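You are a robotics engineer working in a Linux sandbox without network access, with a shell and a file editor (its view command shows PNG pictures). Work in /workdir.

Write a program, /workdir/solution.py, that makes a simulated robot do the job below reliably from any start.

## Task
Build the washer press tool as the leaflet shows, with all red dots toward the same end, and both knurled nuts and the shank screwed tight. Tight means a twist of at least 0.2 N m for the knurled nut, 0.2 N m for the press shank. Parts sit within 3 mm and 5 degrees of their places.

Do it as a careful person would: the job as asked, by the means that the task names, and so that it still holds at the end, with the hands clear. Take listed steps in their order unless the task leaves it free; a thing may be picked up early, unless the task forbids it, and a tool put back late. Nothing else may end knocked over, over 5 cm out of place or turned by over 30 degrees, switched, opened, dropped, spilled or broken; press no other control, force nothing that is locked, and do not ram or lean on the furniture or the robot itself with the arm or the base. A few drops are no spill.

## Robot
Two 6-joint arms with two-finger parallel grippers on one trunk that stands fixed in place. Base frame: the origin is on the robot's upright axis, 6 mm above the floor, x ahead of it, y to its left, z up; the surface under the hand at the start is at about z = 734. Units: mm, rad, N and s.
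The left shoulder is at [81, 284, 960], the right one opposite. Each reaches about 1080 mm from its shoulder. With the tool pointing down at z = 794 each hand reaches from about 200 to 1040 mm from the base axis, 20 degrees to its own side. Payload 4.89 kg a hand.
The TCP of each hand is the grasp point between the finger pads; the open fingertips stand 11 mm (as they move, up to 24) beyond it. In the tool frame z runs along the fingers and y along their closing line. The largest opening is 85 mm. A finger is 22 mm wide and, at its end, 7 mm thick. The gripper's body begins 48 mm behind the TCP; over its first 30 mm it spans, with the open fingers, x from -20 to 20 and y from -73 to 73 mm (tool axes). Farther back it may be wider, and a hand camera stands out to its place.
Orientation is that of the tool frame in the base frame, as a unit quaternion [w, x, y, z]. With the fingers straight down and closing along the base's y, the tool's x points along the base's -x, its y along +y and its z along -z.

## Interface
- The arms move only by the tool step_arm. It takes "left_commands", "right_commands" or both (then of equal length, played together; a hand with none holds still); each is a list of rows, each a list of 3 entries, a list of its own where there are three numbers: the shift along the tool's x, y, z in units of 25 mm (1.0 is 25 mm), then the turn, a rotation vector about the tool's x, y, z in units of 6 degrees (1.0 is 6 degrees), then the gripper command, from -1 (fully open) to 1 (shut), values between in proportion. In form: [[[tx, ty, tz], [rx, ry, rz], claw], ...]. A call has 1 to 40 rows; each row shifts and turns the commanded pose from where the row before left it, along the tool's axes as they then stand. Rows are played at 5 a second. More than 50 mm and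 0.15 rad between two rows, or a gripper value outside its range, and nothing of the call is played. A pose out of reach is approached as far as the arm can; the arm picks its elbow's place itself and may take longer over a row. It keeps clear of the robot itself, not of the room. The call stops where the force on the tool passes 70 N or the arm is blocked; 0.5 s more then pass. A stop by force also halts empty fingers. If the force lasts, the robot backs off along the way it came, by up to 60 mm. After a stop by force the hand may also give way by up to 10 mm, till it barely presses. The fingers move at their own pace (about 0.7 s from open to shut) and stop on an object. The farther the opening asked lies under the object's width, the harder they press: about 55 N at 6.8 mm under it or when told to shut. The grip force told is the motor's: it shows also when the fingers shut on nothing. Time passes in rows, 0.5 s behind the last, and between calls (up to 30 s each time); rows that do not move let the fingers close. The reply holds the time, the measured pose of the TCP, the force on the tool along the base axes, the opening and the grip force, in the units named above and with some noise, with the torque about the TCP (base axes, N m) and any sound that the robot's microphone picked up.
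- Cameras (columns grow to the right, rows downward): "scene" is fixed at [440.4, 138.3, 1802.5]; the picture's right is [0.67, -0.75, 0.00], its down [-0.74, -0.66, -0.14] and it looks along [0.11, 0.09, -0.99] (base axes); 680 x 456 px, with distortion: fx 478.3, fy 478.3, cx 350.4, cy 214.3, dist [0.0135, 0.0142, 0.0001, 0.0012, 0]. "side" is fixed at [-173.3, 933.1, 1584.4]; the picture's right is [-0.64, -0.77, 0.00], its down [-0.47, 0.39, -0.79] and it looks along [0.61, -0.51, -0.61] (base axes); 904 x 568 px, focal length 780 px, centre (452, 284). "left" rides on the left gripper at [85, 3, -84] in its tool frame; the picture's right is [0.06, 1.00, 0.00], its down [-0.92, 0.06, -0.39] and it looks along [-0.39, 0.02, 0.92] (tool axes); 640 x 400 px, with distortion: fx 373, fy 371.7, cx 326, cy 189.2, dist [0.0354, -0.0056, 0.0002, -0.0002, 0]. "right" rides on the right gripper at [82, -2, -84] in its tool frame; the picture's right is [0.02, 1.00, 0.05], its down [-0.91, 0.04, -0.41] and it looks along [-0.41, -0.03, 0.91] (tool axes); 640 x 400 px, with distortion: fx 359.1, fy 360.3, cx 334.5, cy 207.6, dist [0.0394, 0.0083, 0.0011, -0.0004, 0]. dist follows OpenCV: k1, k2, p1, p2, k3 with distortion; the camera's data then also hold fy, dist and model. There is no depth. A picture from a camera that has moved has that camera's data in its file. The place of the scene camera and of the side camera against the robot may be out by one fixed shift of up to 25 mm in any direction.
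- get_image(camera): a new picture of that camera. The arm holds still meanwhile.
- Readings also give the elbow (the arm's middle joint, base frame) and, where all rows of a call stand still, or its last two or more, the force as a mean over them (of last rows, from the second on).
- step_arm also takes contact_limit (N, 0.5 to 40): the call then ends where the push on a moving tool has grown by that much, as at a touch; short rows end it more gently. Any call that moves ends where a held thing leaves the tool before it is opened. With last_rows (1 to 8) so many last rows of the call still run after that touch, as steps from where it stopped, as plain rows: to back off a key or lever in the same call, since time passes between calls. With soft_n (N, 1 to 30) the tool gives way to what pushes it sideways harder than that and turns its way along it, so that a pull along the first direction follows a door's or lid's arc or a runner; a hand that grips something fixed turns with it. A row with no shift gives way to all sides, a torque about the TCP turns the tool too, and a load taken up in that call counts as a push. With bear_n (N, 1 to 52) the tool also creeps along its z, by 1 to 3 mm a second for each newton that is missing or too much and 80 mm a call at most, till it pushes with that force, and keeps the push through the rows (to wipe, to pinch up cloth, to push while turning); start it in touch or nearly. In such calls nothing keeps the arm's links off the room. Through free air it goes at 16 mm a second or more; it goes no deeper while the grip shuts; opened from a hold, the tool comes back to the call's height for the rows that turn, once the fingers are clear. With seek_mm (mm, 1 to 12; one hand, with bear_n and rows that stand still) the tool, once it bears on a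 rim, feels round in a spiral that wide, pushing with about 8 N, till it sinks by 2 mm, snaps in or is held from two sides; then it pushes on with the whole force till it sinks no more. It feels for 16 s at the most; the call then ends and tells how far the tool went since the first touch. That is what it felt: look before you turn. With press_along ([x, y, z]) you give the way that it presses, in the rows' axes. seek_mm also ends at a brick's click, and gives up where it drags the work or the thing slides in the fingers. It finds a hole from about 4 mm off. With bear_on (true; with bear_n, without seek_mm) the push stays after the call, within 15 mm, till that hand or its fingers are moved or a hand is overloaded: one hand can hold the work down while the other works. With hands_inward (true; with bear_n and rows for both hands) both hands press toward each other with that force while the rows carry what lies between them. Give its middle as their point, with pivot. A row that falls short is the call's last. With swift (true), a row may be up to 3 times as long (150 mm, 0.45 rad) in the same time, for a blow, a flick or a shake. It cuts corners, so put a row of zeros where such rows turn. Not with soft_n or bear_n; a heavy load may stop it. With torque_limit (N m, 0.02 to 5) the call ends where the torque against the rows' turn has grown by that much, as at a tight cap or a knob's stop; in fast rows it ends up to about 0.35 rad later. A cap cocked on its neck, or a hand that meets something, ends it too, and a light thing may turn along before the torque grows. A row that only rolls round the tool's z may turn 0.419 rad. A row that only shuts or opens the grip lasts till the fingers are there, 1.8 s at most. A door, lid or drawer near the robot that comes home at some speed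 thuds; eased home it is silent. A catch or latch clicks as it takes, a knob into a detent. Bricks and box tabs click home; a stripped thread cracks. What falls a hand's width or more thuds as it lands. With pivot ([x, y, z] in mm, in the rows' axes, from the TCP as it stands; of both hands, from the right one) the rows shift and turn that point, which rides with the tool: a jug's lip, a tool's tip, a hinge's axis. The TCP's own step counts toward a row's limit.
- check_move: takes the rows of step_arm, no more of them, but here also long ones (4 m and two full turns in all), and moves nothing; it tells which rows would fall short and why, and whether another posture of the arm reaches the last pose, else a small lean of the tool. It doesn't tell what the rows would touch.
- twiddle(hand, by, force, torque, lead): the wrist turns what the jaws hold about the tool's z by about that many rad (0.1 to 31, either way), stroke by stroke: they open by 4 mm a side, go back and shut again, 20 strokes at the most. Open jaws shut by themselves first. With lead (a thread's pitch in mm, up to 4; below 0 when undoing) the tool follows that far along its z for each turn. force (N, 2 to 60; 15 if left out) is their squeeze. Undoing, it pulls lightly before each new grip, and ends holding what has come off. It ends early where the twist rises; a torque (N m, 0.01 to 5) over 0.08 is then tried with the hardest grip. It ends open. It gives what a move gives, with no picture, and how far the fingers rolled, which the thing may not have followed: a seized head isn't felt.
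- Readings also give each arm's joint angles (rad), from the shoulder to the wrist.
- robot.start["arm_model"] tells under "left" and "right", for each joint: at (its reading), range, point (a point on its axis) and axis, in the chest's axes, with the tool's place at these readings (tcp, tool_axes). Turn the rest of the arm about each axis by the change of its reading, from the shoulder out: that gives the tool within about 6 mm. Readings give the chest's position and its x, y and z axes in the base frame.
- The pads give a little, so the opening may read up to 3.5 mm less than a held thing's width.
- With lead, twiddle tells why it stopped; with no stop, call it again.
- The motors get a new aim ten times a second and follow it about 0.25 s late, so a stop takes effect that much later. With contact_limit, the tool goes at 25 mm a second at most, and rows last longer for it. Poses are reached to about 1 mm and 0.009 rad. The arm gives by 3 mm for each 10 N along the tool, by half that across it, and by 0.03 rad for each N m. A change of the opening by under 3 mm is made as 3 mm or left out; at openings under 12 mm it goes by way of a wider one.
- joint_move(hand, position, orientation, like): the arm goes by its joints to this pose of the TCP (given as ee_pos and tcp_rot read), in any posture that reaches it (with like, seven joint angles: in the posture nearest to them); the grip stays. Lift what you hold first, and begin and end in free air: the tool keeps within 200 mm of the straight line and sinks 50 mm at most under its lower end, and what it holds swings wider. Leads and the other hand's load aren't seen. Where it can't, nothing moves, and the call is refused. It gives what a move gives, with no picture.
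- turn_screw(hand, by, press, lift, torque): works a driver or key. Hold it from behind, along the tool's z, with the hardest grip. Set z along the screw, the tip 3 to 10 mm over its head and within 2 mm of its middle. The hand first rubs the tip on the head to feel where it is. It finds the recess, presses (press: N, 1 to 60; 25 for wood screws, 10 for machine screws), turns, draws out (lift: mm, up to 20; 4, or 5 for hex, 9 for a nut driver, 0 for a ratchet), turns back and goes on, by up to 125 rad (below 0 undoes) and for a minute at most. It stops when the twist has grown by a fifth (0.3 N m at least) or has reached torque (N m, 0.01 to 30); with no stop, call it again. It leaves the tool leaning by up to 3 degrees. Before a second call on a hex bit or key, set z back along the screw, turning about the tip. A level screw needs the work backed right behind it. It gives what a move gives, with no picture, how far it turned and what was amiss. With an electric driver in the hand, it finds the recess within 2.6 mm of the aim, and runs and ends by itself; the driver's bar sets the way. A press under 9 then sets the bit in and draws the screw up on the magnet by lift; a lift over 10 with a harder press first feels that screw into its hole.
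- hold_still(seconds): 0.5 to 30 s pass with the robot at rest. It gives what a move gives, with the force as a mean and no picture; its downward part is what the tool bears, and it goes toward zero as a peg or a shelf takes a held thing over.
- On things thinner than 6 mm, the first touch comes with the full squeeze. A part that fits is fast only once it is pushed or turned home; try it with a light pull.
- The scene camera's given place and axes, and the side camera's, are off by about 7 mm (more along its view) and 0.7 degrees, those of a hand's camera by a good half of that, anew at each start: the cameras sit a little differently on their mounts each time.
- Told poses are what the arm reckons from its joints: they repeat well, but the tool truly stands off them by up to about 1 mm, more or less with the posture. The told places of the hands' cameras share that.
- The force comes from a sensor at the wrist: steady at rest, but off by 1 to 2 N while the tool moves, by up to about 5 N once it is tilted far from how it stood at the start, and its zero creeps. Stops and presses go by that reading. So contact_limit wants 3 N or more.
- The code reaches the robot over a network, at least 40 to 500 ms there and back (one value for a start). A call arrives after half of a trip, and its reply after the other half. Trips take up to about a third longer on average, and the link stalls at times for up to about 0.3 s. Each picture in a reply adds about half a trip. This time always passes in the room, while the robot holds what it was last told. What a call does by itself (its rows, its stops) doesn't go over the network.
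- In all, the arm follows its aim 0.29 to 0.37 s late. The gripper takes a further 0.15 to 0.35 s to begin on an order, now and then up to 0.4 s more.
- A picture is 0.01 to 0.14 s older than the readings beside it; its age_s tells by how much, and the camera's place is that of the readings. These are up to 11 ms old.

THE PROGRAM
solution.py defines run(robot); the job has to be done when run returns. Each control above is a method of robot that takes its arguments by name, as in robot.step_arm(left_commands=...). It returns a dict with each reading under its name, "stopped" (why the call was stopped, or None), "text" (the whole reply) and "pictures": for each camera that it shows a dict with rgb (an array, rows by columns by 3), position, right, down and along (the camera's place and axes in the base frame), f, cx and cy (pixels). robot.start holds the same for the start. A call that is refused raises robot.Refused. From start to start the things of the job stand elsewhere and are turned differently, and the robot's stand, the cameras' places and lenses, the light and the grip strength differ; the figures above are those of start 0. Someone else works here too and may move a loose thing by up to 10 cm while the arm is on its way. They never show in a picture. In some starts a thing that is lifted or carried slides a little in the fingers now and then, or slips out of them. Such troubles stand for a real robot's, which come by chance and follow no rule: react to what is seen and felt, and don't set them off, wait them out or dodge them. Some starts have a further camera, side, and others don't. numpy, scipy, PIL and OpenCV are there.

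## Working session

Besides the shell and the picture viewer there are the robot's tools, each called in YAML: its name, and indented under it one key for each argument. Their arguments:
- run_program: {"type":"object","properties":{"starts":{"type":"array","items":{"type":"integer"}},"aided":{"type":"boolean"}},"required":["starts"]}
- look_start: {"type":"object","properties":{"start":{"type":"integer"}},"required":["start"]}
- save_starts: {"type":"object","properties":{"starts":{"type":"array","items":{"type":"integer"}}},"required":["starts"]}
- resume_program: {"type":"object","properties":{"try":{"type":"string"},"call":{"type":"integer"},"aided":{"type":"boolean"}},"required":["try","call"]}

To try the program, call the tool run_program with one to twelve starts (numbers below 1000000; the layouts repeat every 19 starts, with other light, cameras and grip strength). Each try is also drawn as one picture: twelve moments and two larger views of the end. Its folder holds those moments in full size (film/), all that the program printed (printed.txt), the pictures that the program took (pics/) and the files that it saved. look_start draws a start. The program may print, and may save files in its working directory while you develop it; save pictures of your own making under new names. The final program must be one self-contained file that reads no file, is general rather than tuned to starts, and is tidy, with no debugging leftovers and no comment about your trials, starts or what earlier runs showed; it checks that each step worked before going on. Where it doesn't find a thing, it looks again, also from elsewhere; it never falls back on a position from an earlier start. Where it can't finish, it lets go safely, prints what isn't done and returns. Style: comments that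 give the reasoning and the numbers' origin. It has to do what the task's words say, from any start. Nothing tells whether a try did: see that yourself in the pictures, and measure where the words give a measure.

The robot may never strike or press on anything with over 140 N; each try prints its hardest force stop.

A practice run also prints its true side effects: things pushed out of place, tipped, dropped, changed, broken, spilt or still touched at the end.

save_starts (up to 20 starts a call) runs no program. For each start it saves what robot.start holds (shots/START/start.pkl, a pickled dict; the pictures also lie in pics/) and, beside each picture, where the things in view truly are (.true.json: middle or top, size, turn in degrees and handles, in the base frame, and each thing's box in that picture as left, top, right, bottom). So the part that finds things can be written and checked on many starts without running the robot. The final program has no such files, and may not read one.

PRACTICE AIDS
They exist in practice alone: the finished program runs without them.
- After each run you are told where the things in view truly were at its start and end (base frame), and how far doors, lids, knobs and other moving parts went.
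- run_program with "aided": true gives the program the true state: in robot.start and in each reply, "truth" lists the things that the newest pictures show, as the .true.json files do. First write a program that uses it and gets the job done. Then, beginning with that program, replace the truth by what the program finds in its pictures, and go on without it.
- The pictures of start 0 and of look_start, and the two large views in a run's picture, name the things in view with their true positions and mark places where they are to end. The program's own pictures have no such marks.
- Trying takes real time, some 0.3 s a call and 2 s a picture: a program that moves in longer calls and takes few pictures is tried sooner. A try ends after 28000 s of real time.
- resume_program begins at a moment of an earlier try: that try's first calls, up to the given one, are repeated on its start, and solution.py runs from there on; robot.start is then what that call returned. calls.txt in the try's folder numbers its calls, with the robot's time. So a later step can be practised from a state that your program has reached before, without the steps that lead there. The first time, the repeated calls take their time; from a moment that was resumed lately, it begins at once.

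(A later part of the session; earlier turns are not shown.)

```bash
cd /workdir && cat src/80_job.py
```

```text
# ---------------------------------------------------------------------------
# The job
# ---------------------------------------------------------------------------

# The leaflet's steps 2 to 13: each part's place on the bolster, the height of its underside
# where it first meets what it goes into or over, and how far short of home the fingers must let go.
Seat = namedtuple("Seat", "kind x y z entry short")
SEATS = [*(Seat("dowel", *p, 10, 22, 0) for p in DOWELS),
         Seat("die plate", 0, 0, 22, 60, 0),
         Seat("large ring", 18, 0, 22, 36, 7.5), Seat("small ring", -18, 0, 22, 36, 7.5),
         *(Seat("strip guide", 0, y, 36, 60, 0) for y in (20, -20)),
         Seat("stripper plate", 0, 0, 44, 60, 0),
         *(Seat("nut", *p, 54, 60, 0) for p in STUDS),
         *(Seat("pillar", *p, 4, 22, 0) for p in PILLARS),
         *(Seat("spring", *p, 22, 114, 0) for p in PILLARS),
         Seat("punch plate", 0, 0, 82, 114, 0),
         Seat("large punch", 18, 0, 45, 100, 4.5), Seat("small punch", -18, 0, 45, 100, 4.5),
         Seat("backing plate", 0, 0, 100, 124, 0),
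         Seat("shank", 0, 0, 116, 124, 0)]
LEADS = {"nut": 1.25, "shank": 1.5}  # the pitches of M8 and M10
TORQUE = 0.35  # N m; well over the 0.2 asked for, and about what the pads can pass on
# Where to aim on each try, along and across the hand. The chamfers catch about a mm, and the camera
# on the hand judges less well along its own line of sight.
AIMS = [(0, 0), (0, 0), (1, 0), (-1, 0), (0, 1), (0, -1), (2, 0), (-2, 0)]


class Job(Handler):
    def build(self):
        self.survey()
        for seat in SEATS:
            self.mount(seat)

    def mount(self, seat):
        """Get one part into its seat, beginning anew from what is seen whenever something goes wrong."""
        world, trouble = self.world, f"the {seat.kind} could not be taken as its seat needs"
        self.tried, self.sweeps_left = [], 2
        for _ in range(12):
            try:
                self.free_hands()
                if seat not in world.built:
                    self.advance(seat)
                if seat in world.built:
                    return self.inspect(seat)
            except (Mishap, self.robot.Refused) as mishap:
                trouble = str(mishap)
                note("MISHAP", trouble)
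        raise Mishap(trouble)

    def advance(self, seat):
        world = self.world
        if not world.built or seat.kind in LEADS:
            # The TCP stands up to 45 mm above the end of a thread.
            self.bring_near([world.scale * np.array([s.x, s.y, s.entry + 45]) for s in SEATS
                             if s.kind in LEADS and (s == seat or not world.built)])
        things = self.search(seat.kind)
        plan = self.take(things, partial(self.plan_seat, seat))
        if plan:
            self.insert(plan, seat)
        else:
            self.make_ready(min(things, key=lambda t: norm(t.centre - world.bolster.centre)))

    def plan_seat(self, seat, planner, thing):
        """A plan that ends with the red dot toward the bolster's. A pin held aslant may be let go early."""
        shape, way = thing.shape, seat.entry - seat.z
        spins = np.radians(np.arange(0, 360, 10 if shape.round else 180 if shape.dot is None else 360))
        for short in [seat.short] + [0.65 * way] * (shape.round and seat.kind not in LEADS):
            goals = [self.world.home(seat) @ pose(self.world.scale * short * Z, rot(a * Z)) for a in spins]
            plan = planner.transfer(thing, goals, self.world.scale * (way - short) + 12, square=seat.kind in LEADS)
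            if plan:
                return plan
        return None

    def insert(self, plan, seat):
        """Bring the held part over its seat, measure both in one picture, lower it and let go."""
        arm, world = plan.arm, self.world
        entry = world.scale * (seat.entry - seat.z)
        short = arm.load.at(plan.goal).centre[2] - arm.load.at(world.home(seat)).centre[2]
        fitting = inv(world.home(seat)) @ shifted(plan.goal, -short * Z)

        def above(gap):
            return shifted(world.home(seat) @ fitting, (entry + gap) * Z) @ inv(arm.load.T)

        self.travel(arm, arm.within_reach(above(20)))
        for along, across in AIMS:
            view = arm.look()
            self.check_load(arm, view)
            if not world.track_bolster([view], hidden_by=[arm.held]):
                self.regain_bolster(arm)
                self.travel(arm, arm.within_reach(above(20)))
                continue
            if seat.kind in LEADS and (norm(arm.load.T[:2, 3]) > 1.8 or norm(arm.load.axis[:2]) > 0.04):
                raise Mishap(f"the {seat.kind} sits askew in the fingers")
            sideways = arm.T[:3, 1]
            arm.settle(shifted(above(4), along * np.cross(sideways, Z) + across * sideways))
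            if self.lower(arm, seat, entry, short):
                break
            if arm.feel(above(10), 5, 15) and arm.holding:  # it is in far enough to stick
                break
        else:
            raise Mishap(f"the {seat.kind} did not go into its seat")
        stuck = self.height(arm.held, seat) > short + 2
        if seat.kind in LEADS:
            self.screw(arm, seat)
        world.built[seat] = arm.load.at(world.home(seat) @ fitting)
        self.release(arm, world.built[seat])
        if seat.kind == "dowel" or stuck and seat.kind not in LEADS:
            self.press(seat)

    def height(self, thing, seat):
        return thing.centre[2] - thing.at(self.world.home(seat)).centre[2]

    def lower(self, arm, seat, entry, short):
        """Lower the held part, slowly through the entry. Returns whether it got to where it may be let go."""
        def down_to(height, step, limit):
            return arm.feel(shifted(arm.aim, (height - self.height(arm.held, seat)) * Z), step, limit)

        free = arm.force
        note("above", local(self.world.home(seat), arm.held.T[:3, 3]), "entry", entry, free)
        if seat.kind in LEADS:
            down_to(entry - 4, 1, 5)
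            note("touch", local(self.world.home(seat), arm.held.T[:3, 3]))
            return bool(arm.play([], 5, bear_n=10, seek_mm=3)) and arm.holding
        for height, step, limit in ((max(entry - 6, short), 1, 6), (short - 1.5, 4, 10)):
            if down_to(height, step, limit) and self.height(arm.held, seat) > short + 1.5:
                note("touch", local(self.world.home(seat), arm.held.T[:3, 3]))
                arm.push(14)  # the pads slip from about 24 N on
                note("pushed", local(self.world.home(seat), arm.held.T[:3, 3]), arm.held.axis[:2] * 57.3, arm.force - free)
                if arm.load.shape.round and entry - 4 < self.height(arm.held, seat):
                    arm.wiggle(12)
                    note("wiggled", local(self.world.home(seat), arm.held.T[:3, 3]), arm.held.axis[:2] * 57.3, arm.force - free)
                arm.relax(free)
                if self.height(arm.held, seat) > height + 1:
                    break
        if not arm.holding:
            raise Mishap(f"the {seat.kind} slipped out of the fingers")
        note("end", local(self.world.home(seat), arm.held.T[:3, 3]), arm.force - free)
        return self.height(arm.held, seat) < (entry - 2 if arm.load.shape.round else short + 3)

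    def screw(self, arm, seat):
        """Run the part down its thread until the twist is there. If that comes early, it sits cocked: undo it."""
        def twiddle(by, **options):
            reply = self.robot.twiddle(hand=arm.side, by=by, lead=float(np.copysign(LEADS[seat.kind], by)), **options)
            arm.read(reply)
            arm.aim, arm.opening = arm.T, arm.width
            note("twiddled", local(self.world.home(seat), arm.held.T[:3, 3]), arm.held.axis[:2] * 57.3, arm.width)
            return reply["stopped"] or ""

        squeeze = arm.opening
        for _ in range(7):
            stopped = twiddle(31, torque=TORQUE)
            twist = re.search(r"([\d.]+) N m", stopped)
            if "torque asked" in stopped or twist and float(twist[1]) > 0.27:
                break
        if self.height(arm.held, seat) > 4:
            twiddle(-12)
            arm.grip(squeeze)
            raise Mishap(f"the {seat.kind} did not run down its thread")

    def press(self, seat):
        """Push a part home with the fingertips, which straddle the pillar or stud that stands through it."""
        thing, entry = self.world.built[seat], self.world.scale * (seat.entry - seat.z)
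        opening = {"spring": 19, "punch plate": 16, "backing plate": 16}.get(seat.kind, 0)
        top = apply(self.world.home(seat), (thing.shape.size[2] if thing.shape.round else thing.shape.boxes[0, 3]) * Z)
        arm, tool = self.planner(thing).touch(top, opening, entry + 10)
        if arm is None:
            return
        self.travel(arm, shifted(tool, (entry + 15) * Z))
        arm.grip(opening)
        if arm.feel(shifted(tool, -4 * Z), 3, 4):
            for _ in range(4):
                note("press", (arm.T - tool)[:3, 3])
                before = arm.T[2, 3]
                arm.push(52 if thing.shape.round else 30)
                if arm.T[2, 3] < tool[2, 3] or arm.T[2, 3] > before - 0.2:
                    break
        note("pressed", (arm.T - tool)[:3, 3], arm.force)
        arm.move(arm.within_reach(shifted(arm.aim, 40 * Z)), step=10)

    def inspect(self, seat):
        """See that a part is home, and press it if it stands high. One that stays out counts as loose again."""
        world, thing = self.world, self.world.built[seat]
        for presses_left in (2, 1, 0):
            arm = min(self.arms, key=lambda a: norm(a.T[:3, 3] - thing.centre))
            views = self.two_looks(arm, thing.centre, arm.T)
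            if not world.track_bolster(views):
                self.regain_bolster(arm)
                views = self.two_looks(arm, thing.centre, arm.T)
            lifts = np.arange(0, world.scale * (seat.entry - seat.z) + 2, 3)
            seen, quality = world.measure([thing.at(shifted(thing.T, lift * Z)) for lift in lifts], views, world.besides(thing))
            off = seen.centre - thing.centre
            note("SEATED", seat.kind, off, np.degrees(rotvec(seen.T @ inv(thing.T))), quality)
            if quality > POOR_MATCH and norm(off) < 2.2:  # 3 mm are allowed, and the cameras err by up to 0.8
                return
            if quality < POOR_MATCH or norm(off[:2]) > 4 or seat.kind in LEADS or not presses_left:
                break
            self.press(seat)
        del world.built[seat]
        thing.T = seen.T
        world.update(thing, views)
        raise Mishap(f"the {seat.kind} is not in its seat")

    def withdraw(self):
        """Put down whatever is held and take both hands out of the way."""
        for _ in range(3):
            with suppress(Mishap, self.robot.Refused):
                self.free_hands()
                for arm in self.arms:
                    self.park(arm)
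                return


def run(robot):
    job = Job(robot)
    try:
        job.build()
        print("The washer press tool is built.")
    except (Mishap, robot.Refused) as mishap:
        left = [seat.kind for seat in SEATS if job.world is None or seat not in job.world.built]
        print(f"Not finished: {mishap}. Not in place: {', '.join(left) or 'nothing'}.")
    finally:
        job.withdraw()
```

```bash
cd /workdir && cat src/75_handle.py
```

```text
# ---------------------------------------------------------------------------
# Taking things and putting them down
# ---------------------------------------------------------------------------

# One picture tells depth poorly, so each fit of a held thing keeps one coordinate. Just gripped, it is still
# at the height that was measured before. Later it may have sagged, or swung about the closing line.
GRIPPED = np.array([2, 2, 0.02, 0.01, 0.005, 0.01])
SAGGED = np.array([0.02, 1, 3, 0.01, 0.01, 0.01])
SWUNG = np.array([1, 1, 5, 0.01, 0.2, 0.01])


class Handler(Scout):
    def __init__(self, robot):
        super().__init__(robot)
        self.tried = []  # the grasps that were tried for the present step; others go first

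    def planner(self, *without, arms=None):
        things = [t for t in self.world.things if t not in without]
        return Planner(arms or self.arms, Terrain(things, self.world.level), self.world.scale, self.tried)

    def take(self, things, plan_for):
        """Take the thing with the best plan, after measuring it closely. Returns the plan, if there is one."""
        world = self.world
        plans = [(plan_for(self.planner(thing), thing), thing) for thing in things]
        plan, thing = min((p for p in plans if p[0]), key=lambda p: p[0].cost, default=(None, None))
        if plan is None:
            return None
        arm = plan.arm
        if not world.update(thing, self.two_looks(arm, thing.centre, plan.tool)):
            raise Mishap(f"the {thing.kind} is no longer where it was")
        plan = plan_for(self.planner(thing, arms=[arm]), thing)
        if plan is None:
            return None
        note("take", thing.kind, arm.side, "cost", plan.cost, "at", thing.centre, "tilt", np.degrees(np.arccos(min(1, thing.axis[2]))), "lean", np.degrees(np.arccos(min(1, -plan.tool[2, 2]))))
        self.clasp(plan, thing)
        world.things.remove(thing)
        arm.load = thing.at(inv(arm.T) @ thing.T)
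        arm.load.T, arm.load_match = self.fit_load(arm, arm.look(), arm.load.T, GRIPPED)
        arm.first_hold = arm.load.T
        note("load", arm.load.T[:3, 3], (arm.held.T - thing.T)[:3, 3] @ arm.T[:3, :3], arm.load_match)
        # The heaviest part weighs under 12 N; a harder pull means that something hangs on.
        if arm.feel(arm.within_reach(shifted(arm.aim, 30 * Z)), 5, 25):
            if arm.holding:
                self.release(arm)
            raise Mishap(f"the {thing.kind} did not come along")
        return plan

    def clasp(self, plan, thing):
        """Close the fingers on a thing, after a last look from just above it."""
        arm, tool, closing = plan.arm, plan.tool, plan.tool[:3, 1]
        self.tried.append(tool)
        arm.opening = opening_for(plan.width)
        above = shifted(tool, 30 * unit(Z - closing * closing[2]))
        self.travel(arm, above)
        arm.settle(above)
        view, others = arm.look(), self.world.besides(thing)
        seen = fit(thing, [view], others)
        note("last look", seen.centre - thing.centre, match(seen, [view], others))
        if match(seen, [view], others) < 0.7 * POOR_MATCH or norm(seen.centre - thing.centre) > 2.5:
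            raise Mishap(f"the {thing.kind} has moved")
        if arm.feel(tool, 5, 6) and norm((arm.T - tool)[:3, 3]) > 1.5:
            raise Mishap(f"the fingers met something beside the {thing.kind}")
        arm.grip(plan.width - 8)  # the full squeeze needs 6.8 mm
        note("gripped", arm.width - plan.width, arm.force)
        if not (arm.holding and -4.5 < arm.width - plan.width < 2.5):
            raise Mishap(f"the fingers closed to {arm.width:.0f} mm, which is not the {thing.kind}'s width")

    def fit_load(self, arm, view, start, sigma, reaches=CLOSE):
        """The held thing's pose in the tool frame, fitted from this start, and its match."""
        closing = arm.T[:3, 1]
        ahead = unit(np.cross(Z, closing))
        pads = pose(apply(arm.T, 15 * Z), np.c_[ahead, closing, np.cross(ahead, closing)])
        seen = fit(arm.load.at(arm.T @ start), [view], self.world.things, reaches, sigma, pads)
        return inv(arm.T) @ seen.T, match(seen, [view], self.world.things)

    def check_load(self, arm, view):
        """Measure how the thing sits in the fingers now."""
        if not arm.holding:
            raise Mishap(f"the {arm.load.kind} slipped out of the fingers")
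        T, quality = self.fit_load(arm, view, arm.first_hold, SAGGED)
        note("load now", arm.load.at(T).centre - arm.load.at(arm.first_hold).centre, np.degrees(rotvec(T @ inv(arm.first_hold)))[1], quality)
        if quality > max(0.85 * arm.load_match, POOR_MATCH) and norm((T - arm.first_hold)[:3, 3]) < 1.6:
            T = self.fit_load(arm, view, arm.first_hold, GRIPPED)[0]
        else:
            starts = [shifted(turned(arm.first_hold, pitch * Y, 15 * Z), (x, 0, z))
                      for x, z, pitch in product((-5, 0, 5), (-5, 0, 5, 10), (-0.4, -0.2, 0, 0.2, 0.4))]
            for sigma, tries in ((SAGGED, [shifted(arm.first_hold, z * arm.T[2, :3]) for z in range(-15, 10, 3)]), (SWUNG, starts)):
                best = max((self.fit_load(arm, view, start, sigma, (10,) + CLOSE) for start in tries), key=lambda f: f[1])
                note("load far", arm.load.at(best[0]).centre - arm.load.at(arm.first_hold).centre, np.degrees(rotvec(best[0] @ inv(arm.first_hold)))[1], best[1])
                if best[1] > 1.2 * quality:  # more freedom alone gains up to 15 %
                    T, quality = best
                    note("SLID")
        arm.load.T = T

    def release(self, arm, thing=None):
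        self.world.things.append(thing or arm.held)
        arm.load = None
        arm.grip(opening_for(arm.width))
        arm.move(arm.within_reach(shifted(arm.aim, 35 * Z)), step=10)

    def set_down(self, arm, goal):
        self.travel(arm, shifted(goal @ inv(arm.load.T), 25 * Z))
        self.check_load(arm, arm.look())
        tool = goal @ inv(arm.load.T)
        arm.move(shifted(tool, 20 * Z), step=10)
        if not arm.feel(shifted(tool, 5 * Z), 5, 6):
            arm.feel(shifted(tool, -8 * Z), 1, 4)
        note("set down", arm.load.kind, arm.held.centre, (arm.T - tool)[:3, 3])
        self.release(arm)

    def free_hands(self):
        """After a mishap: note what was dropped, put down what is still held, and open the fingers."""
        for arm in self.arms:
            if arm.load and not arm.holding:
                self.world.lost.append(arm.held.centre)
                arm.load = None
            if arm.load:
                planner = self.planner()
                goals = (planner.leave(arm, self.world.rests_aside(arm.held, self.arms, upright)) for upright in (True, False))
                goal = next((G for G in goals if G is not None), None)
                if goal is None:
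                    arm.feel(shifted(arm.aim, -200 * Z), 5, 6)
                    self.release(arm)
                else:
                    self.set_down(arm, goal)
            elif arm.opening < arm.width - 1:
                arm.grip(opening_for(arm.width))

    def move_aside(self, thing):
        """Stand a thing on free bench; if it can't be turned that far at once, lay it there on its side."""
        for upright in (True, False):
            goals = self.world.rests_aside(thing, self.arms, upright)
            plan = self.take([thing], lambda planner, t: planner.transfer(t, goals, 30))
            if plan:
                self.set_down(plan.arm, plan.goal)
                return True
        return False

    def make_ready(self, thing):
        """Bring a thing one step nearer to being taken as its seat needs: move it, or else a neighbour."""
        if self.move_aside(thing):
            return
        goals = self.world.rests_aside(thing, self.arms, True)
        near = sorted((t for t in self.world.loose() if t is not thing), key=lambda t: t.distance(thing.centre))[:4]
        for group in [[t] for t in near] + [near]:
            if self.planner(thing, *group).transfer(thing, goals, 30) and any(self.move_aside(t) for t in group):
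                return
        raise Mishap(f"the fingers can't get at the {thing.kind}")

    def bring_near(self, threads):
        """Pull the bolster by a stud until an upright hand can work at each of these points above it."""
        world, bolster = self.world, self.world.bolster

        def strain(T):
            return max(min(arm.strain(pose(point, DOWN)) for arm in self.arms) for point in apply(T, threads))

        if strain(bolster.T) < 0.85:
            return
        arm = self.nearest_arm(bolster.centre)
        if not world.track_bolster(self.two_looks(arm, bolster.centre, pose(axes=DOWN))):
            self.regain_bolster(arm)
        stud, way, end, blockers = min(world.pulls(), key=lambda pull: norm(pull.way) + 60 * len(pull.blockers)
                                       + 60 * max(strain(pull.end), 0.4) + 1000 * max(strain(pull.end), 0.75)
                                       + 40 * (norm(pull.way) > 46))  # it should stay within 5 cm of its place
        note("pull", way, strain(bolster.T), strain(end), [t.kind for t in blockers])
        for thing in blockers:
            self.move_aside(thing)
        plan = self.planner(bolster).transfer(stud, [shifted(stud.T, way)], 30)
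        if plan is None:
            raise Mishap("the bolster stands out of reach")
        self.clasp(plan, bolster)
        plan.arm.feel(shifted(plan.arm.aim, way), 3, 35)
        world.move_bolster(end)
        plan.arm.grip(opening_for(plan.width))
        if not world.track_bolster(self.two_looks(plan.arm, bolster.centre, plan.tool)):
            self.regain_bolster(plan.arm)
```

```bash
cd /workdir && cat src/10_math.py src/20_parts.py
```

```text
import re
from collections import namedtuple
from contextlib import suppress
from functools import cached_property, lru_cache, partial
from itertools import product

import cv2
import numpy as np
from numpy.linalg import inv, norm
from scipy.spatial.transform import Rotation

# ---------------------------------------------------------------------------
# Geometry. Poses are 4 x 4 matrices in the base frame; units are mm, rad and N.
# ---------------------------------------------------------------------------

X, Y, Z = np.eye(3)
DOWN = np.diag([-1.0, 1.0, -1.0])  # the tool's axes with the fingers straight down


def rot(vector):
    return cv2.Rodrigues(np.array(vector, float))[0]


def rotvec(matrix):
    return Rotation.from_matrix(matrix[:3, :3]).as_rotvec()


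def unit(v):
    return v / np.maximum(norm(v, axis=-1, keepdims=True), 1e-9)


def wrap(angle):
    return (angle + np.pi) % (2 * np.pi) - np.pi


def pose(place=(0, 0, 0), axes=np.eye(3)):
    T = np.eye(4)
    T[:3, :3], T[:3, 3] = axes, place
    return T


def apply(T, points):
    return np.asarray(points) @ T[:3, :3].T + T[:3, 3]


def local(T, points):
    return (points - T[:3, 3]) @ T[:3, :3]


def shifted(T, by):
    return pose(T[:3, 3] + by, T[:3, :3])


def turned(T, vector, about):
    R = rot(vector)
    return pose(about - R @ about, R) @ T


def swing(a, b):
    """The shortest turn that takes direction a to direction b, as a rotation vector."""
    axis = np.cross(a, b)
    return unit(axis) * np.arctan2(norm(axis), a @ b)


def heading(v):
    return np.arctan2(v[1], v[0])


class Shape:
    """A rigid body made of boxes and of rods along its z, with circles drawn on its faces.

    boxes: (x, y, bottom, top, length, width); rods: (x, y, bottom, top, diameter);
    circles (rims of holes): (x, y, z, diameter); dot: the red dot, given as a circle.
    """

    def __init__(self, boxes=(), rods=(), circles=(), dot=None):
        self.boxes = np.array(boxes, float).reshape(-1, 6)
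        self.rods = np.array(rods, float).reshape(-1, 5)
        self.circles = np.array(circles, float).reshape(-1, 4)
        self.dot = None if dot is None else np.array(dot, float)
        b = np.vstack([self.boxes, self.rods[:, [0, 1, 2, 3, 4, 4]]])
        self.mids = np.c_[b[:, :2], (b[:, 2] + b[:, 3]) / 2]
        self.halves = np.c_[b[:, 4:], b[:, 3] - b[:, 2]] / 2
        low, high = (self.mids - self.halves).min(0), (self.mids + self.halves).max(0)
        self.middle, self.size = (low + high) / 2, high - low
        self.radius = norm(self.size) / 2
        self.spacing = np.clip(self.radius / 14, 1.5, 6)
        self.round = len(self.boxes) == 0
        self.reversible = len(b) == 1 and dot is None  # the same either way up
        self.flip = pose(self.size[2] * Z, rot(np.pi * X))

    def scaled(self, k):
        return Shape(self.boxes * k, self.rods * k, self.circles * k,
                     None if self.dot is None else self.dot * k)

    @cached_property
    def edges(self):
        """Points on all edges and their directions, at a spacing that suits the body's size."""
        points, ways = [], []
        for mid, half in zip(self.mids, self.halves[:len(self.boxes)]):
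            for k, a, b in product(range(3), (-1, 1), (-1, 1)):
                n = max(1, int(2 * half[k] / self.spacing))
                line = np.c_[(np.arange(n) + 0.5) * 2 / n - 1, np.full(n, a), np.full(n, b)]
                points.append(mid + np.roll(line, k, axis=1) * half)
                ways.append(np.tile(np.eye(3)[k], (n, 1)))
        ends = self.rods - (0, 0, 0, 0, 0.7)  # a chamfered end shows at the middle of its chamfer
        circles = [*self.circles, *ends[:, [0, 1, 2, 4]], *ends[:, [0, 1, 3, 4]]]
        for x, y, z, d in circles + ([] if self.dot is None else [self.dot]):
            a = np.linspace(0, 2 * np.pi, 4 * int(np.clip(d / 2.5, 4, 8)), endpoint=False)
            points.append([x, y, z] + d / 2 * np.c_[np.cos(a), np.sin(a), 0 * a])
            ways.append(np.c_[-np.sin(a), np.cos(a), 0 * a])
        return np.vstack(points), np.vstack(ways)

    def contour(self, eye):
        """The edges and the rods' flanks that are in sight from the eye."""
        points, ways = map(lambda a: [a], self.edges)
        for x, y, bottom, top, d in self.rods:
            to_eye = eye[:2] - (x, y)
            spread = np.arccos(min(1, d / 2 / max(norm(to_eye), 1e-6)))
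            n = int(np.clip((top - bottom) / 2.5, 2, 20))
            z = bottom + (np.arange(n) + 0.5) * (top - bottom) / n
            for a in heading(to_eye) + np.array([-spread, spread]):
                points.append([x + d / 2 * np.cos(a), y + d / 2 * np.sin(a), 0] + np.outer(z, Z))
                ways.append(np.tile(Z, (n, 1)))
        points, ways = np.vstack(points), np.vstack(ways)
        seen = ~self.hides(eye, points, -0.4)
        return points[seen], ways[seen]

    def hides(self, eye, points, grow):
        """Which points the body, grown by some mm, hides from the eye."""
        return self.entry(eye, points, grow) < 1

    def entry(self, eye, points, grow):
        """At what share of the way from the eye to each point the ray enters the body, if at all."""
        way = points - eye + 1e-9
        start = (eye - self.mids)[:, None]
        half = np.maximum(self.halves + grow, 0.01)[:, None]
        a, b = (-half - start) / way, (half - start) / way
        enter, leave = np.minimum(a, b).max(2), np.maximum(a, b).min(2)
        n = len(self.boxes)
        if len(self.rods):
            square = (way[:, :2] ** 2).sum(1)
            nearest = -(start[n:, :, :2] * way[:, :2]).sum(2) / square
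            chord = nearest ** 2 - ((start[n:, :, :2] ** 2).sum(2) - half[n:, :, 0] ** 2) / square
            chord = np.sqrt(np.maximum(chord, 0))
            enter[n:], leave[n:] = np.maximum(enter[n:], nearest - chord), np.minimum(leave[n:], nearest + chord)
        return np.where((enter < leave) & (enter > 0), enter, np.inf).min(0)

    def distance(self, points):
        """Signed distance of points from the body; holes count as filled."""
        best = np.full(points.shape[:-1], np.inf)
        for k, (mid, half) in enumerate(zip(self.mids, self.halves)):
            x, y, z = (np.abs(points[..., i] - mid[i]) for i in range(3))
            if k < len(self.boxes):
                out = (x - half[0], y - half[1], z - half[2])
            else:
                out = (np.sqrt(x * x + y * y) - half[0], z - half[2])
            outside = np.sqrt(sum(np.maximum(o, 0) ** 2 for o in out))
            best = np.minimum(best, outside + np.minimum(np.maximum.reduce(out), 0))
        return best


class Thing:
    """A shape at a pose."""

    def __init__(self, kind, shape, T):
        self.kind, self.shape, self.T = kind, shape, T

    @property
    def centre(self):
        return apply(self.T, self.shape.middle)

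    @property
    def axis(self):
        return self.T[:3, 2]

    @property
    def outline(self):
        return apply(self.T, self.shape.edges[0])

    def at(self, T):
        return Thing(self.kind, self.shape, T)

    def contour(self, eye):
        points, ways = self.shape.contour(local(self.T, eye))
        return apply(self.T, points), ways @ self.T[:3, :3].T

    def distance(self, points):
        return self.shape.distance(local(self.T, points))

# ---------------------------------------------------------------------------
# The kit, in its nominal sizes as measured in close-up pictures. All of it scales
# by one factor, which the bolster gives. A part's origin is the middle of its
# underside as it is built in, and its x points to the end with the red dot.
# ---------------------------------------------------------------------------

def plate(length, width, height, holes, dot=None, studs=()):
    return Shape([(0, 0, 0, height, length, width)], [(x, y, height, top, d) for x, y, top, d in studs],
                 [(x, y, height, d) for x, y, d in holes], dot and (*dot[:2], height, dot[2]))


def spindle(*sections, bore=None, blind=False):
    """A round part from (length, diameter) sections, the lowest first."""
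    tops = np.cumsum([length for length, _ in sections])
    mouths = [] if bore is None else [0] if blind else [0, tops[-1]]
    return Shape([], [(0, 0, top - length, top, d) for top, (length, d) in zip(tops, sections)],
                 [(0, 0, z, bore) for z in mouths])


STUDS, DOWELS, PILLARS = [(33, -20), (-33, 20)], [(33, 20), (-33, -20)], [(64, 0), (-64, 0)]
CORNERS = [(x, y, 8.5) for x, y in STUDS + DOWELS]
KIT = {  # kind: (how many, shape)
    "bolster": (1, plate(190, 110, 22, [(*p, 8.2) for p in DOWELS] + [(*p, 16.3) for p in PILLARS],
                         (82, -42, 10), [(*p, 60, 8) for p in STUDS])),
    "die plate": (1, plate(88, 54, 14, CORNERS + [(18, 0, 24.4), (-18, 0, 14.4)], (38, 0, 6))),
    "stripper plate": (1, plate(88, 54, 10, CORNERS + [(18, 0, 16.6), (-18, 0, 8.6)], (38, 0, 6))),
    "punch plate": (1, plate(164, 50, 18, [(*p, 16.3) for p in PILLARS] + [(18, 0, 16.2), (-18, 0, 8.2)],
                             (46, -16, 6), [(0, 0, 42, 10)])),
    "backing plate": (1, plate(72, 40, 16, [(0, 0, 10.8)], (28, 0, 6))),
    "strip guide": (2, plate(88, 14, 8, [(33, 0, 8.8), (-33, 0, 8.8)])),
    "dowel": (2, spindle((46, 8))),
    "pillar": (2, spindle((110, 16))),
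    "small ring": (1, spindle((14, 14), bore=8.4)),
    "large ring": (1, spindle((14, 24), bore=16.5)),
    "spring": (2, spindle((60, 30), bore=17)),
    "small punch": (1, spindle((55, 8), (7, 13))),
    "large punch": (1, spindle((55, 16), (7, 21))),
    "nut": (2, spindle((3.5, 19), (10, 22), bore=8.8)),
    "shank": (1, spindle((22, 25), (6, 20), (16, 25), bore=10.4, blind=True)),
    # Wooden sockets on the board of pins: not parts, but in the fingers' way and much like parts.
    "dowel socket": (2, spindle((14, 20), bore=9.2)),
    "pillar socket": (2, spindle((24.5, 28), bore=17.3)),
    "small socket": (1, spindle((21.6, 20), bore=9.2)),
    "large socket": (1, spindle((21.6, 28), bore=17.3)),
}
PARTS = [kind for kind in KIT if kind != "bolster" and "socket" not in kind]
BOARD, RAIL = 12, 8  # thickness of the two boards, and of the rails that the thin plates lie on
```

```bash
cd /workdir && cat src/30_view.py src/45_world.py
```

```text
# ---------------------------------------------------------------------------
# Pictures, and fitting shapes to their edges
# ---------------------------------------------------------------------------

def sample(image, uv):
    """Bilinear values of an image at an array of (column, row) places; zero outside."""
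    grid = uv.reshape(-1, uv.shape[-2], 2).astype(np.float32)
    return cv2.remap(image, grid, None, cv2.INTER_LINEAR).reshape(uv.shape[:-1] + image.shape[2:])


def log_colour(rgb):
    """Brightness, red over green and blue over green as logarithms.

    Exposure and colour cast then only add constants, which drop out of every difference.
    The offset keeps the grain of dark places small.
    """
    r, g, b = cv2.split(np.log(rgb + np.float32(16)))
    return cv2.merge([(r + g + b) / 3, r - g, b - g])


class Camera:
    """What all pictures of one camera share: the error of its told pose, and how it shows the mat."""

    def __init__(self):
        self.mount, self.mat = np.eye(4), np.zeros(3, np.float32)

    def learn_mat(self, views):
        pixels = np.vstack([log_colour(cv2.blur(v.rgb, (9, 9))[::6, ::6]).reshape(-1, 3) for v in views])
        self.mat = np.median(pixels[np.argsort(pixels @ NOT_GREEN)[:len(pixels) // 3]], axis=0)
        for _ in range(3):
            self.mat = np.median(pixels[is_mat(pixels - self.mat)], axis=0)


# Tests on log colours less the mat's. Each limit lies halfway between the mat and the nearest other
# surface: along NOT_GREEN the floor, wood and paper lie 0.24 or more off the mat, the bolster is
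# 0.3 bluer, wood has 0.33 more red over blue, and paper is 0.4 brighter.
NOT_GREEN = np.float32([0, 2, 1])


def is_mat(c):
    return (c @ NOT_GREEN < 0.15) & (c[..., 1] < 0.12) & ~is_blue(c) & ~is_wood(c)


def is_blue(c):
    return c[..., 2] - c[..., 1] > 0.17


def is_wood(c):
    return c[..., 1] - c[..., 2] > 0.2


def is_paper(c):
    return (c[..., 0] > 0.2) & ~is_mat(c) & ~is_blue(c) & ~is_wood(c)


def is_red(c):
    """The dots are 0.6 or more redder than the mat; wood, brass and the springs lose blue as well."""
    return c[..., 1] + 0.7 * c[..., 2] > 0.45


class View:
    """One picture, with the hands that may stand in it."""

    def __init__(self, picture, camera, hands=()):
        self.rgb = np.asarray(picture["rgb"], np.uint8)
        axes = np.array([picture[k] for k in ("right", "down", "along")]).T
        self.told = pose(picture["position"], rot(rotvec(axes)))
        self.camera, self.hands = camera, list(hands)
        self.focal = np.array([picture["f"], picture.get("fy", picture["f"])])
        self.principal = np.array([picture["cx"], picture["cy"]]) - 0.5
        self.dist = np.array(picture.get("dist", np.zeros(5)), float)
        self.size = np.array(self.rgb.shape[1::-1])

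    @property
    def T(self):
        return self.told @ self.camera.mount

    @property
    def eye(self):
        return self.T[:3, 3]

    def project(self, points):
        p = local(self.T, points)
        depth = np.maximum(p[..., 2], 1e-3)
        # Clipping keeps the lens polynomial from folding far points back into the picture.
        x, y = np.clip(p[..., 0] / depth, -1.5, 1.5), np.clip(p[..., 1] / depth, -1.1, 1.1)
        k1, k2, p1, p2, k3 = self.dist
        r2 = x * x + y * y
        gain = 1 + r2 * (k1 + r2 * (k2 + r2 * k3)) + 2 * (p1 * y + p2 * x)
        return np.stack([x * gain + p2 * r2, y * gain + p1 * r2], -1) * self.focal + self.principal

    def rays(self, uv):
        flat = ((np.asarray(uv, float) - self.principal) / self.focal).reshape(-1, 1, 2)
        flat = cv2.undistortPoints(flat, np.eye(3), self.dist)[:, 0]
        return unit(np.c_[flat, np.ones(len(flat))]) @ self.T[:3, :3].T

    def inside(self, uv, border=3):
        return ((uv > border) & (uv < self.size - 1 - border)).all(-1)

    @cached_property
    def smooth(self):
        return cv2.GaussianBlur(self.rgb.astype(np.float32), (0, 0), 0.6)

    @property
    def colour(self):
        return log_colour(self.smooth) - self.camera.mat

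    def laid_on(self, grid):
        """The colours at a grid of points, and which of the points are in sight."""
        uv, coarse = self.project(grid), grid[::6, ::6]
        covered = self.hidden(coarse.reshape(-1, 3), self.hands, 3).reshape(coarse.shape[:2])
        return sample(self.colour, uv), self.inside(uv, 5) & (cv2.resize(np.uint8(covered), grid.shape[1::-1]) == 0)

    def hidden(self, points, things, grow=1.0):
        """Which points lie behind any of these things."""
        eye, middle = self.eye, points.mean(0)
        spread, way = norm(points - middle, axis=1).max(), middle - eye
        out = np.zeros(len(points), bool)
        for other in things:
            offset = other.centre - eye
            miss = norm(offset - way * np.clip(offset @ way / (way @ way), 0, 1))
            if miss < spread + other.shape.radius + grow:
                out |= other.shape.hides(local(other.T, eye), local(other.T, points), grow)
        return out

    def outline(self, thing, others=()):
        """The visible contour: its points, their pixels, the normals there and their weights."""
        points, ways = thing.contour(self.eye)
        uv = self.project(points)
        seen = self.inside(uv)
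        if seen.any():
            seen &= ~self.hidden(points, [t for t in others if t is not thing], 0.0)
            seen &= ~self.hidden(points, self.hands, 1.0)
        points, ways, uv = points[seen], ways[seen], uv[seen]
        along = unit(self.project(points + 0.1 * ways) - uv)
        # An edge that runs along the line of sight covers few pixels and counts for little.
        weight = norm(np.cross(ways, unit(points - self.eye)), axis=1)
        return points, uv, along[:, ::-1] * (1, -1), weight

    def nearest_edges(self, uv, normals, reach):
        """For each place, how far along its normal the likeliest edge lies, and how clear it is (0..1)."""
        step = max(0.5, reach / 16)
        offsets = np.arange(-reach - 3 * step, reach + 3.5 * step, step)
        line = uv[:, None] + offsets[:, None] * normals[:, None]
        along = (normals[:, ::-1] * (1, -1))[:, None]
        profile = sum(sample(self.smooth, line + k * along) for k in (-1, 0, 1)) / 3 + 16
        # One divisor for a whole profile: a logarithm would pull each edge toward its dark side.
        profile = (profile / profile.mean(1, keepdims=True)) @ CONTRASTS
        strength = norm(profile[:, 2:] - profile[:, :-2], axis=2) / (2 * step)
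        a, b, c = strength[:, :-2], strength[:, 1:-1], strength[:, 2:]
        offsets = offsets[2:-2]
        peaks = (b >= a) & (b > c) & self.inside(line[:, 2:-2], 2 + 2 * step)
        best = (peaks * b ** 0.7 * np.exp(-(offsets / reach) ** 2)).argmax(1)
        a, b, c, found = (v[np.arange(len(uv)), best] for v in (a, b, c, peaks))
        fine = np.clip(0.5 * (c - a) / np.maximum(2 * b - a - c, 1e-6), -1, 1)
        return offsets[best] + step * fine, found * b ** 2 / (b ** 2 + FAINT_EDGE ** 2)


# Brightness and two hue differences. Shadows change brightness alone, so hue counts for more.
CONTRASTS = np.float32([[1 / 3, 1 / 3, 1 / 3], [1.5, -1.5, 0], [0, -1.2, 1.2]]).T
FAINT_EDGE = 0.05  # log contrast per pixel that is about twice the grain of the pictures


def edge_equations(view, thing, others, reach):
    """Contour points, the pixels that each moves per mm of shift, the pixels it is off, and weights."""
    points, uv, normals, weight = view.outline(thing, others)
    if not len(points):
        return points, points, np.zeros(0), np.zeros(0)
    off, clear = view.nearest_edges(uv, normals, reach)
    moved = view.project(points + 0.1 * np.eye(3)[:, None])
    return points, ((moved - uv) * normals).sum(2).T / 0.1, off, weight * clear


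def robust_step(rows, off, weight, reach, sigma, drift):
    """Least squares that discounts stray edges; sigma holds the summed steps (drift) near zero."""
    step = np.zeros(rows.shape[1])
    for width in (reach, reach / 2, reach / 3, reach / 4):
        w = weight / (1 + ((off - rows @ step) / max(width, 0.6)) ** 2) ** 2
        step = np.linalg.solve((rows.T * w) @ rows + np.diag(sigma ** -2.0),
                               (rows.T * w) @ off - drift * sigma ** -2.0)
    return step


def best_views(views, point, count=6):
    seeing = [v for v in views if v.inside(v.project(point), 8)]
    return sorted(seeing, key=lambda v: norm(v.eye - point))[:count]


# How far a fit may shift (mm) and turn (rad) a thing, along and about the axes of its frame.
RESTING = np.array([20, 20, 0.5, 1e-3, 1e-3, 0.3])
UPRIGHT = np.array([20, 20, 5, 1e-4, 1e-4, 0.3])
LOOSE = np.array([20, 20, 20, 0.3, 0.3, 0.3])
CLOSE = (6, 4, 3, 2, 1.5)  # pixels to search for edges in a close picture, round by round; 6 are about 3 mm


def fit(thing, views, others=(), reaches=(4, 3, 2, 1.5), sigma=RESTING, frame=None):
    """The thing, moved to where its contour best lies on the edges in the views."""
    others = [t for t in others if t is not thing]
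    frame = pose(thing.centre) if frame is None else frame
    origin, axes, drift = frame[:3, 3], frame[:3, :3], np.zeros(6)
    for reach in reaches if views else ():
        parts = [edge_equations(view, thing, others, reach) for view in views]
        points, slope, off, weight = map(np.concatenate, zip(*parts))
        rows = np.c_[slope @ axes, np.cross(points - origin, slope) @ axes]
        step = robust_step(rows, off, weight / max(1, reach / 2) ** 2, reach, sigma, drift)
        drift += step
        thing = thing.at(shifted(turned(thing.T, axes @ step[3:], origin), axes @ step[:3]))
    return thing


def match(thing, views, others=()):
    """The share of the thing's visible contour that lies on an edge, to within about a pixel."""
    hits, count = 0, 15  # the start keeps a few lucky points from making a match
    for view in views:
        _, uv, normals, weight = view.outline(thing, others)
        if len(uv):
            off, clear = view.nearest_edges(uv, normals, 2)
            hits, count = hits + weight @ (clear * np.exp(-(off / 1.2) ** 2)), count + weight.sum()
    return hits / count


def calibrate(bolster, views, reaches):
    """Fit the bolster's place and size together with the mount of the camera that took the views.

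    The hand rolls and leans between the views, so an error of the mount moves the bolster's
    image differently in each and can be told from the bolster's place.
    """
    camera = views[0].camera
    # Bolster: shift, turn (it lies level), size. Mount: the stated 4 mm and 0.4 degrees.
    sigma = np.r_[50, 50, 50, 3e-4, 3e-4, 1, 0.1, 3, 3, 4, 0.005, 0.005, 0.005]
    drift = np.zeros(13)
    for reach in reaches:
        rows, offs, weights = [], [], []
        for view in views:
            points, slope, off, weight = edge_equations(view, bolster, (), reach)
            arm, own = points - bolster.T[:3, 3], slope @ view.T[:3, :3]
            rows.append(np.c_[slope, np.cross(arm, slope), (arm * slope).sum(1),
                              -own, -np.cross(local(view.T, points), own)])
            offs.append(off)
            weights.append(weight)
        off, weight = np.concatenate(offs), np.concatenate(weights)
        step = robust_step(np.vstack(rows), off, weight / max(1, reach / 2) ** 2, reach, sigma, drift)
        drift += step
        bolster.T = shifted(turned(bolster.T, step[3:6], bolster.T[:3, 3]), step[:3])
        bolster.shape = bolster.shape.scaled(1 + step[6])
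        camera.mount = camera.mount @ pose(step[7:10], rot(step[10:]))
    return (weight * (np.abs(off) < 1)).sum() / max(weight.sum(), 1)

Pull = namedtuple("Pull", "stud way end blockers")


class World(Finder):
    """What is known of the bench and of everything on it, as the work goes on."""

    def __init__(self, bench, bolster, leaflet):
        super().__init__(bench, bolster, leaflet)
        self.built = {}  # seat: the thing that sits there
        self.lost = []  # where things were last seen that have not been looked for yet
        self.spots = self.room = None  # spots of bare mat, and how far the mat is bare around each

    def start_over(self, views):
        """Forget all that is loose, and find it in pictures of the whole bench."""
        eyes = np.array([view.eye for view in views])
        low, high = eyes.min(0) - 100, eyes.max(0) + (250, 100, 0)
        self.things = [self.bolster, *self.built.values(), *self.of_kind("leaflet"),
                       *find_boards(views, self.bench, low, high, BOARD * self.scale)]
        self.find(list(KIT), views, low, high)
        grid = level_grid(low, high, 5.0, self.level)
        bare = cv2.medianBlur(np.uint8(census(views, grid, is_mat) > 0.5), 3)
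        room = 5 * cv2.distanceTransform(np.pad(bare, 1), cv2.DIST_L2, 5)[1:-1, 1:-1]
        self.spots, self.room = grid[room > 15], room[room > 15]

    def loose(self, kind=None):
        return [t for t in self.things if t.kind in ([kind] if kind else PARTS) and t not in self.built.values()]

    def home(self, seat):
        return self.bolster.T @ pose(self.scale * np.array([seat.x, seat.y, seat.z]))

    def top_near(self, points, distance):
        """The height of the tallest thing, the leaflet apart, within this distance of any of the points."""
        outlines = np.vstack([t.outline for t in self.things if t.kind != "leaflet"])
        near = np.any([norm((outlines - point)[:, :2], axis=1) < distance for point in points], axis=0)
        return outlines[near, 2].max(initial=self.level)

    @staticmethod
    def measure(guesses, views, others):
        """The best fit from any of these guesses, and its match. The first wins unless another is clearly better.

        A tilt that moves no edge by 1.8 mm is within the cameras' error, and is taken for none.
        """
        found = []
        for guess in guesses:
            seen = fit(guess, views, others, CLOSE, LOOSE)
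            tilt = swing(seen.axis, np.sign(seen.axis[2]) * Z)
            if norm(tilt) * seen.shape.radius < 1.8:
                seen = fit(seen.at(turned(seen.T, tilt, seen.centre)), views, others, CLOSE[1:], UPRIGHT)
            found.append((seen, match(seen, views, others)))
        best = max(found, key=lambda f: f[1])
        note("measure", guess.kind, found[0][0].centre - guesses[0].centre, np.array([f[1] for f in found[:6]]))
        return best if best[1] > found[0][1] + 0.04 else found[0]

    def update(self, thing, views):
        """Measure a loose thing again, also which way up it is. Returns whether it is still there."""
        flips = [thing.at(thing.T @ thing.shape.flip)] * (thing.kind in ("nut", "shank"))
        seen, quality = self.measure([thing] + flips, views, self.besides(thing))
        if quality < POOR_MATCH:
            self.things.remove(thing)
            self.lost.append(thing.centre)
            return False
        thing.T = seen.T @ thing.shape.flip if thing.shape.reversible and seen.axis[2] < -0.5 else seen.T
        return True

    def move_bolster(self, T):
        change = T @ inv(self.bolster.T)
        for thing in [self.bolster, *self.built.values()]:
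            thing.T = change @ thing.T

    def track_bolster(self, views, guess=None, hidden_by=()):
        """Follow the bolster, which slides easily, with all that is on it. Returns whether the views show it."""
        before = self.bolster.T
        self.move_bolster(before if guess is None else guess)
        others = self.besides(self.bolster) + list(hidden_by)
        fits = [fit(self.bolster, views, others, reaches + CLOSE, UPRIGHT) for reaches in ((), (20, 14, 10))]
        quality, seen = max(((match(t, views, others), t) for t in fits), key=lambda f: f[0])
        note("bolster", (seen.T - before)[:3, 3], np.degrees(rotvec(seen.T @ inv(before))[2]), quality)
        there = quality > 0.42 and abs(seen.T[2, 3] - self.level) < 4
        self.move_bolster(seen.T if there else before)
        return there

    def moved_bolster(self, views):
        """The bolster's likeliest pose after a move of up to 12 cm and a quarter turn."""
        sheets = [Sheet(view, self.level) for view in views]
        spots = level_grid((-120, -120), (121, 121), 2.5, 0).reshape(-1, 3)
        turns = [self.bolster.at(turned(self.bolster.T, a * Z, self.bolster.centre)) for a in np.arange(-0.8, 0.8, 0.03)]
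        return max((best_shift(thing, spots, sheets) for thing in turns), key=lambda f: f[0])[1].T

    def pulls(self):
        """The ways to drag the bolster by a stud, roughly toward the robot, and the parts in each way."""
        size, height = self.bolster.shape.size, self.shapes["dowel"].size[2]
        near = [(t, t.outline) for t in self.besides(self.bolster) if t not in self.built.values()]
        for (x, y), angle in product(self.scale * np.array(STUDS), np.arange(-1.2, 1.3, 0.2)):
            stud = Thing("dowel", self.shapes["dowel"], self.bolster.T @ pose((x, y, size[2] - height)))
            T, step = self.bolster.T, rot(angle * Z) @ (-5, 0, 0)
            for n in range(1, 30):
                # Pulled off its middle it trails round; its friction acts about 90 mm from the middle.
                lever = T[:3, :3] @ (x, y, 0)
                T = shifted(turned(T, np.cross(lever, step) / (lever @ lever + 90 ** 2), T[:3, 3] + lever), step)
                met = [t for t, outline in near if self.bolster.at(T).distance(outline).min() < 4]
                if any(t.kind not in PARTS for t in met):
                    break
                yield Pull(stud, n * step, T, met)

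    def rests_aside(self, thing, arms, upright):
        """Poses for a thing, upright or on its side, at a few roomy spots that both arms reach."""
        room = np.min([self.room] + [t.distance(self.spots + 5 * Z) for t in self.things], axis=0)
        reach = np.max([norm((self.spots - arm.base)[:, :2], axis=1) for arm in arms], axis=0)
        score = (np.minimum(room, thing.shape.radius + 50) - 0.4 * np.maximum(reach - 820, 0)
                 - 0.02 * norm(self.spots - thing.centre, axis=1) - 1000 * (room < thing.shape.radius + 5))
        goals = []
        for _ in range(3):
            spot = self.spots[score.argmax()]
            score[norm(self.spots - spot, axis=1) < 40] -= 50
            for tip, spin in product([0 * X] if upright else [X, -X, Y, -Y], np.radians(np.arange(0, 360, 15))):
                if thing.shape.round and not upright and abs(thing.axis[2]) < 0.99:
                    axes = rot(swing(thing.axis, unit(thing.axis * (1, 1, 0)))) @ thing.T[:3, :3]
                else:
                    axes = rot(np.pi / 2 * tip)
                posed = thing.at(pose(axes=rot(spin * Z) @ axes))
                goals.append(shifted(posed.T, spot - (*posed.centre[:2], posed.outline[:, 2].min())))
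        return goals
```

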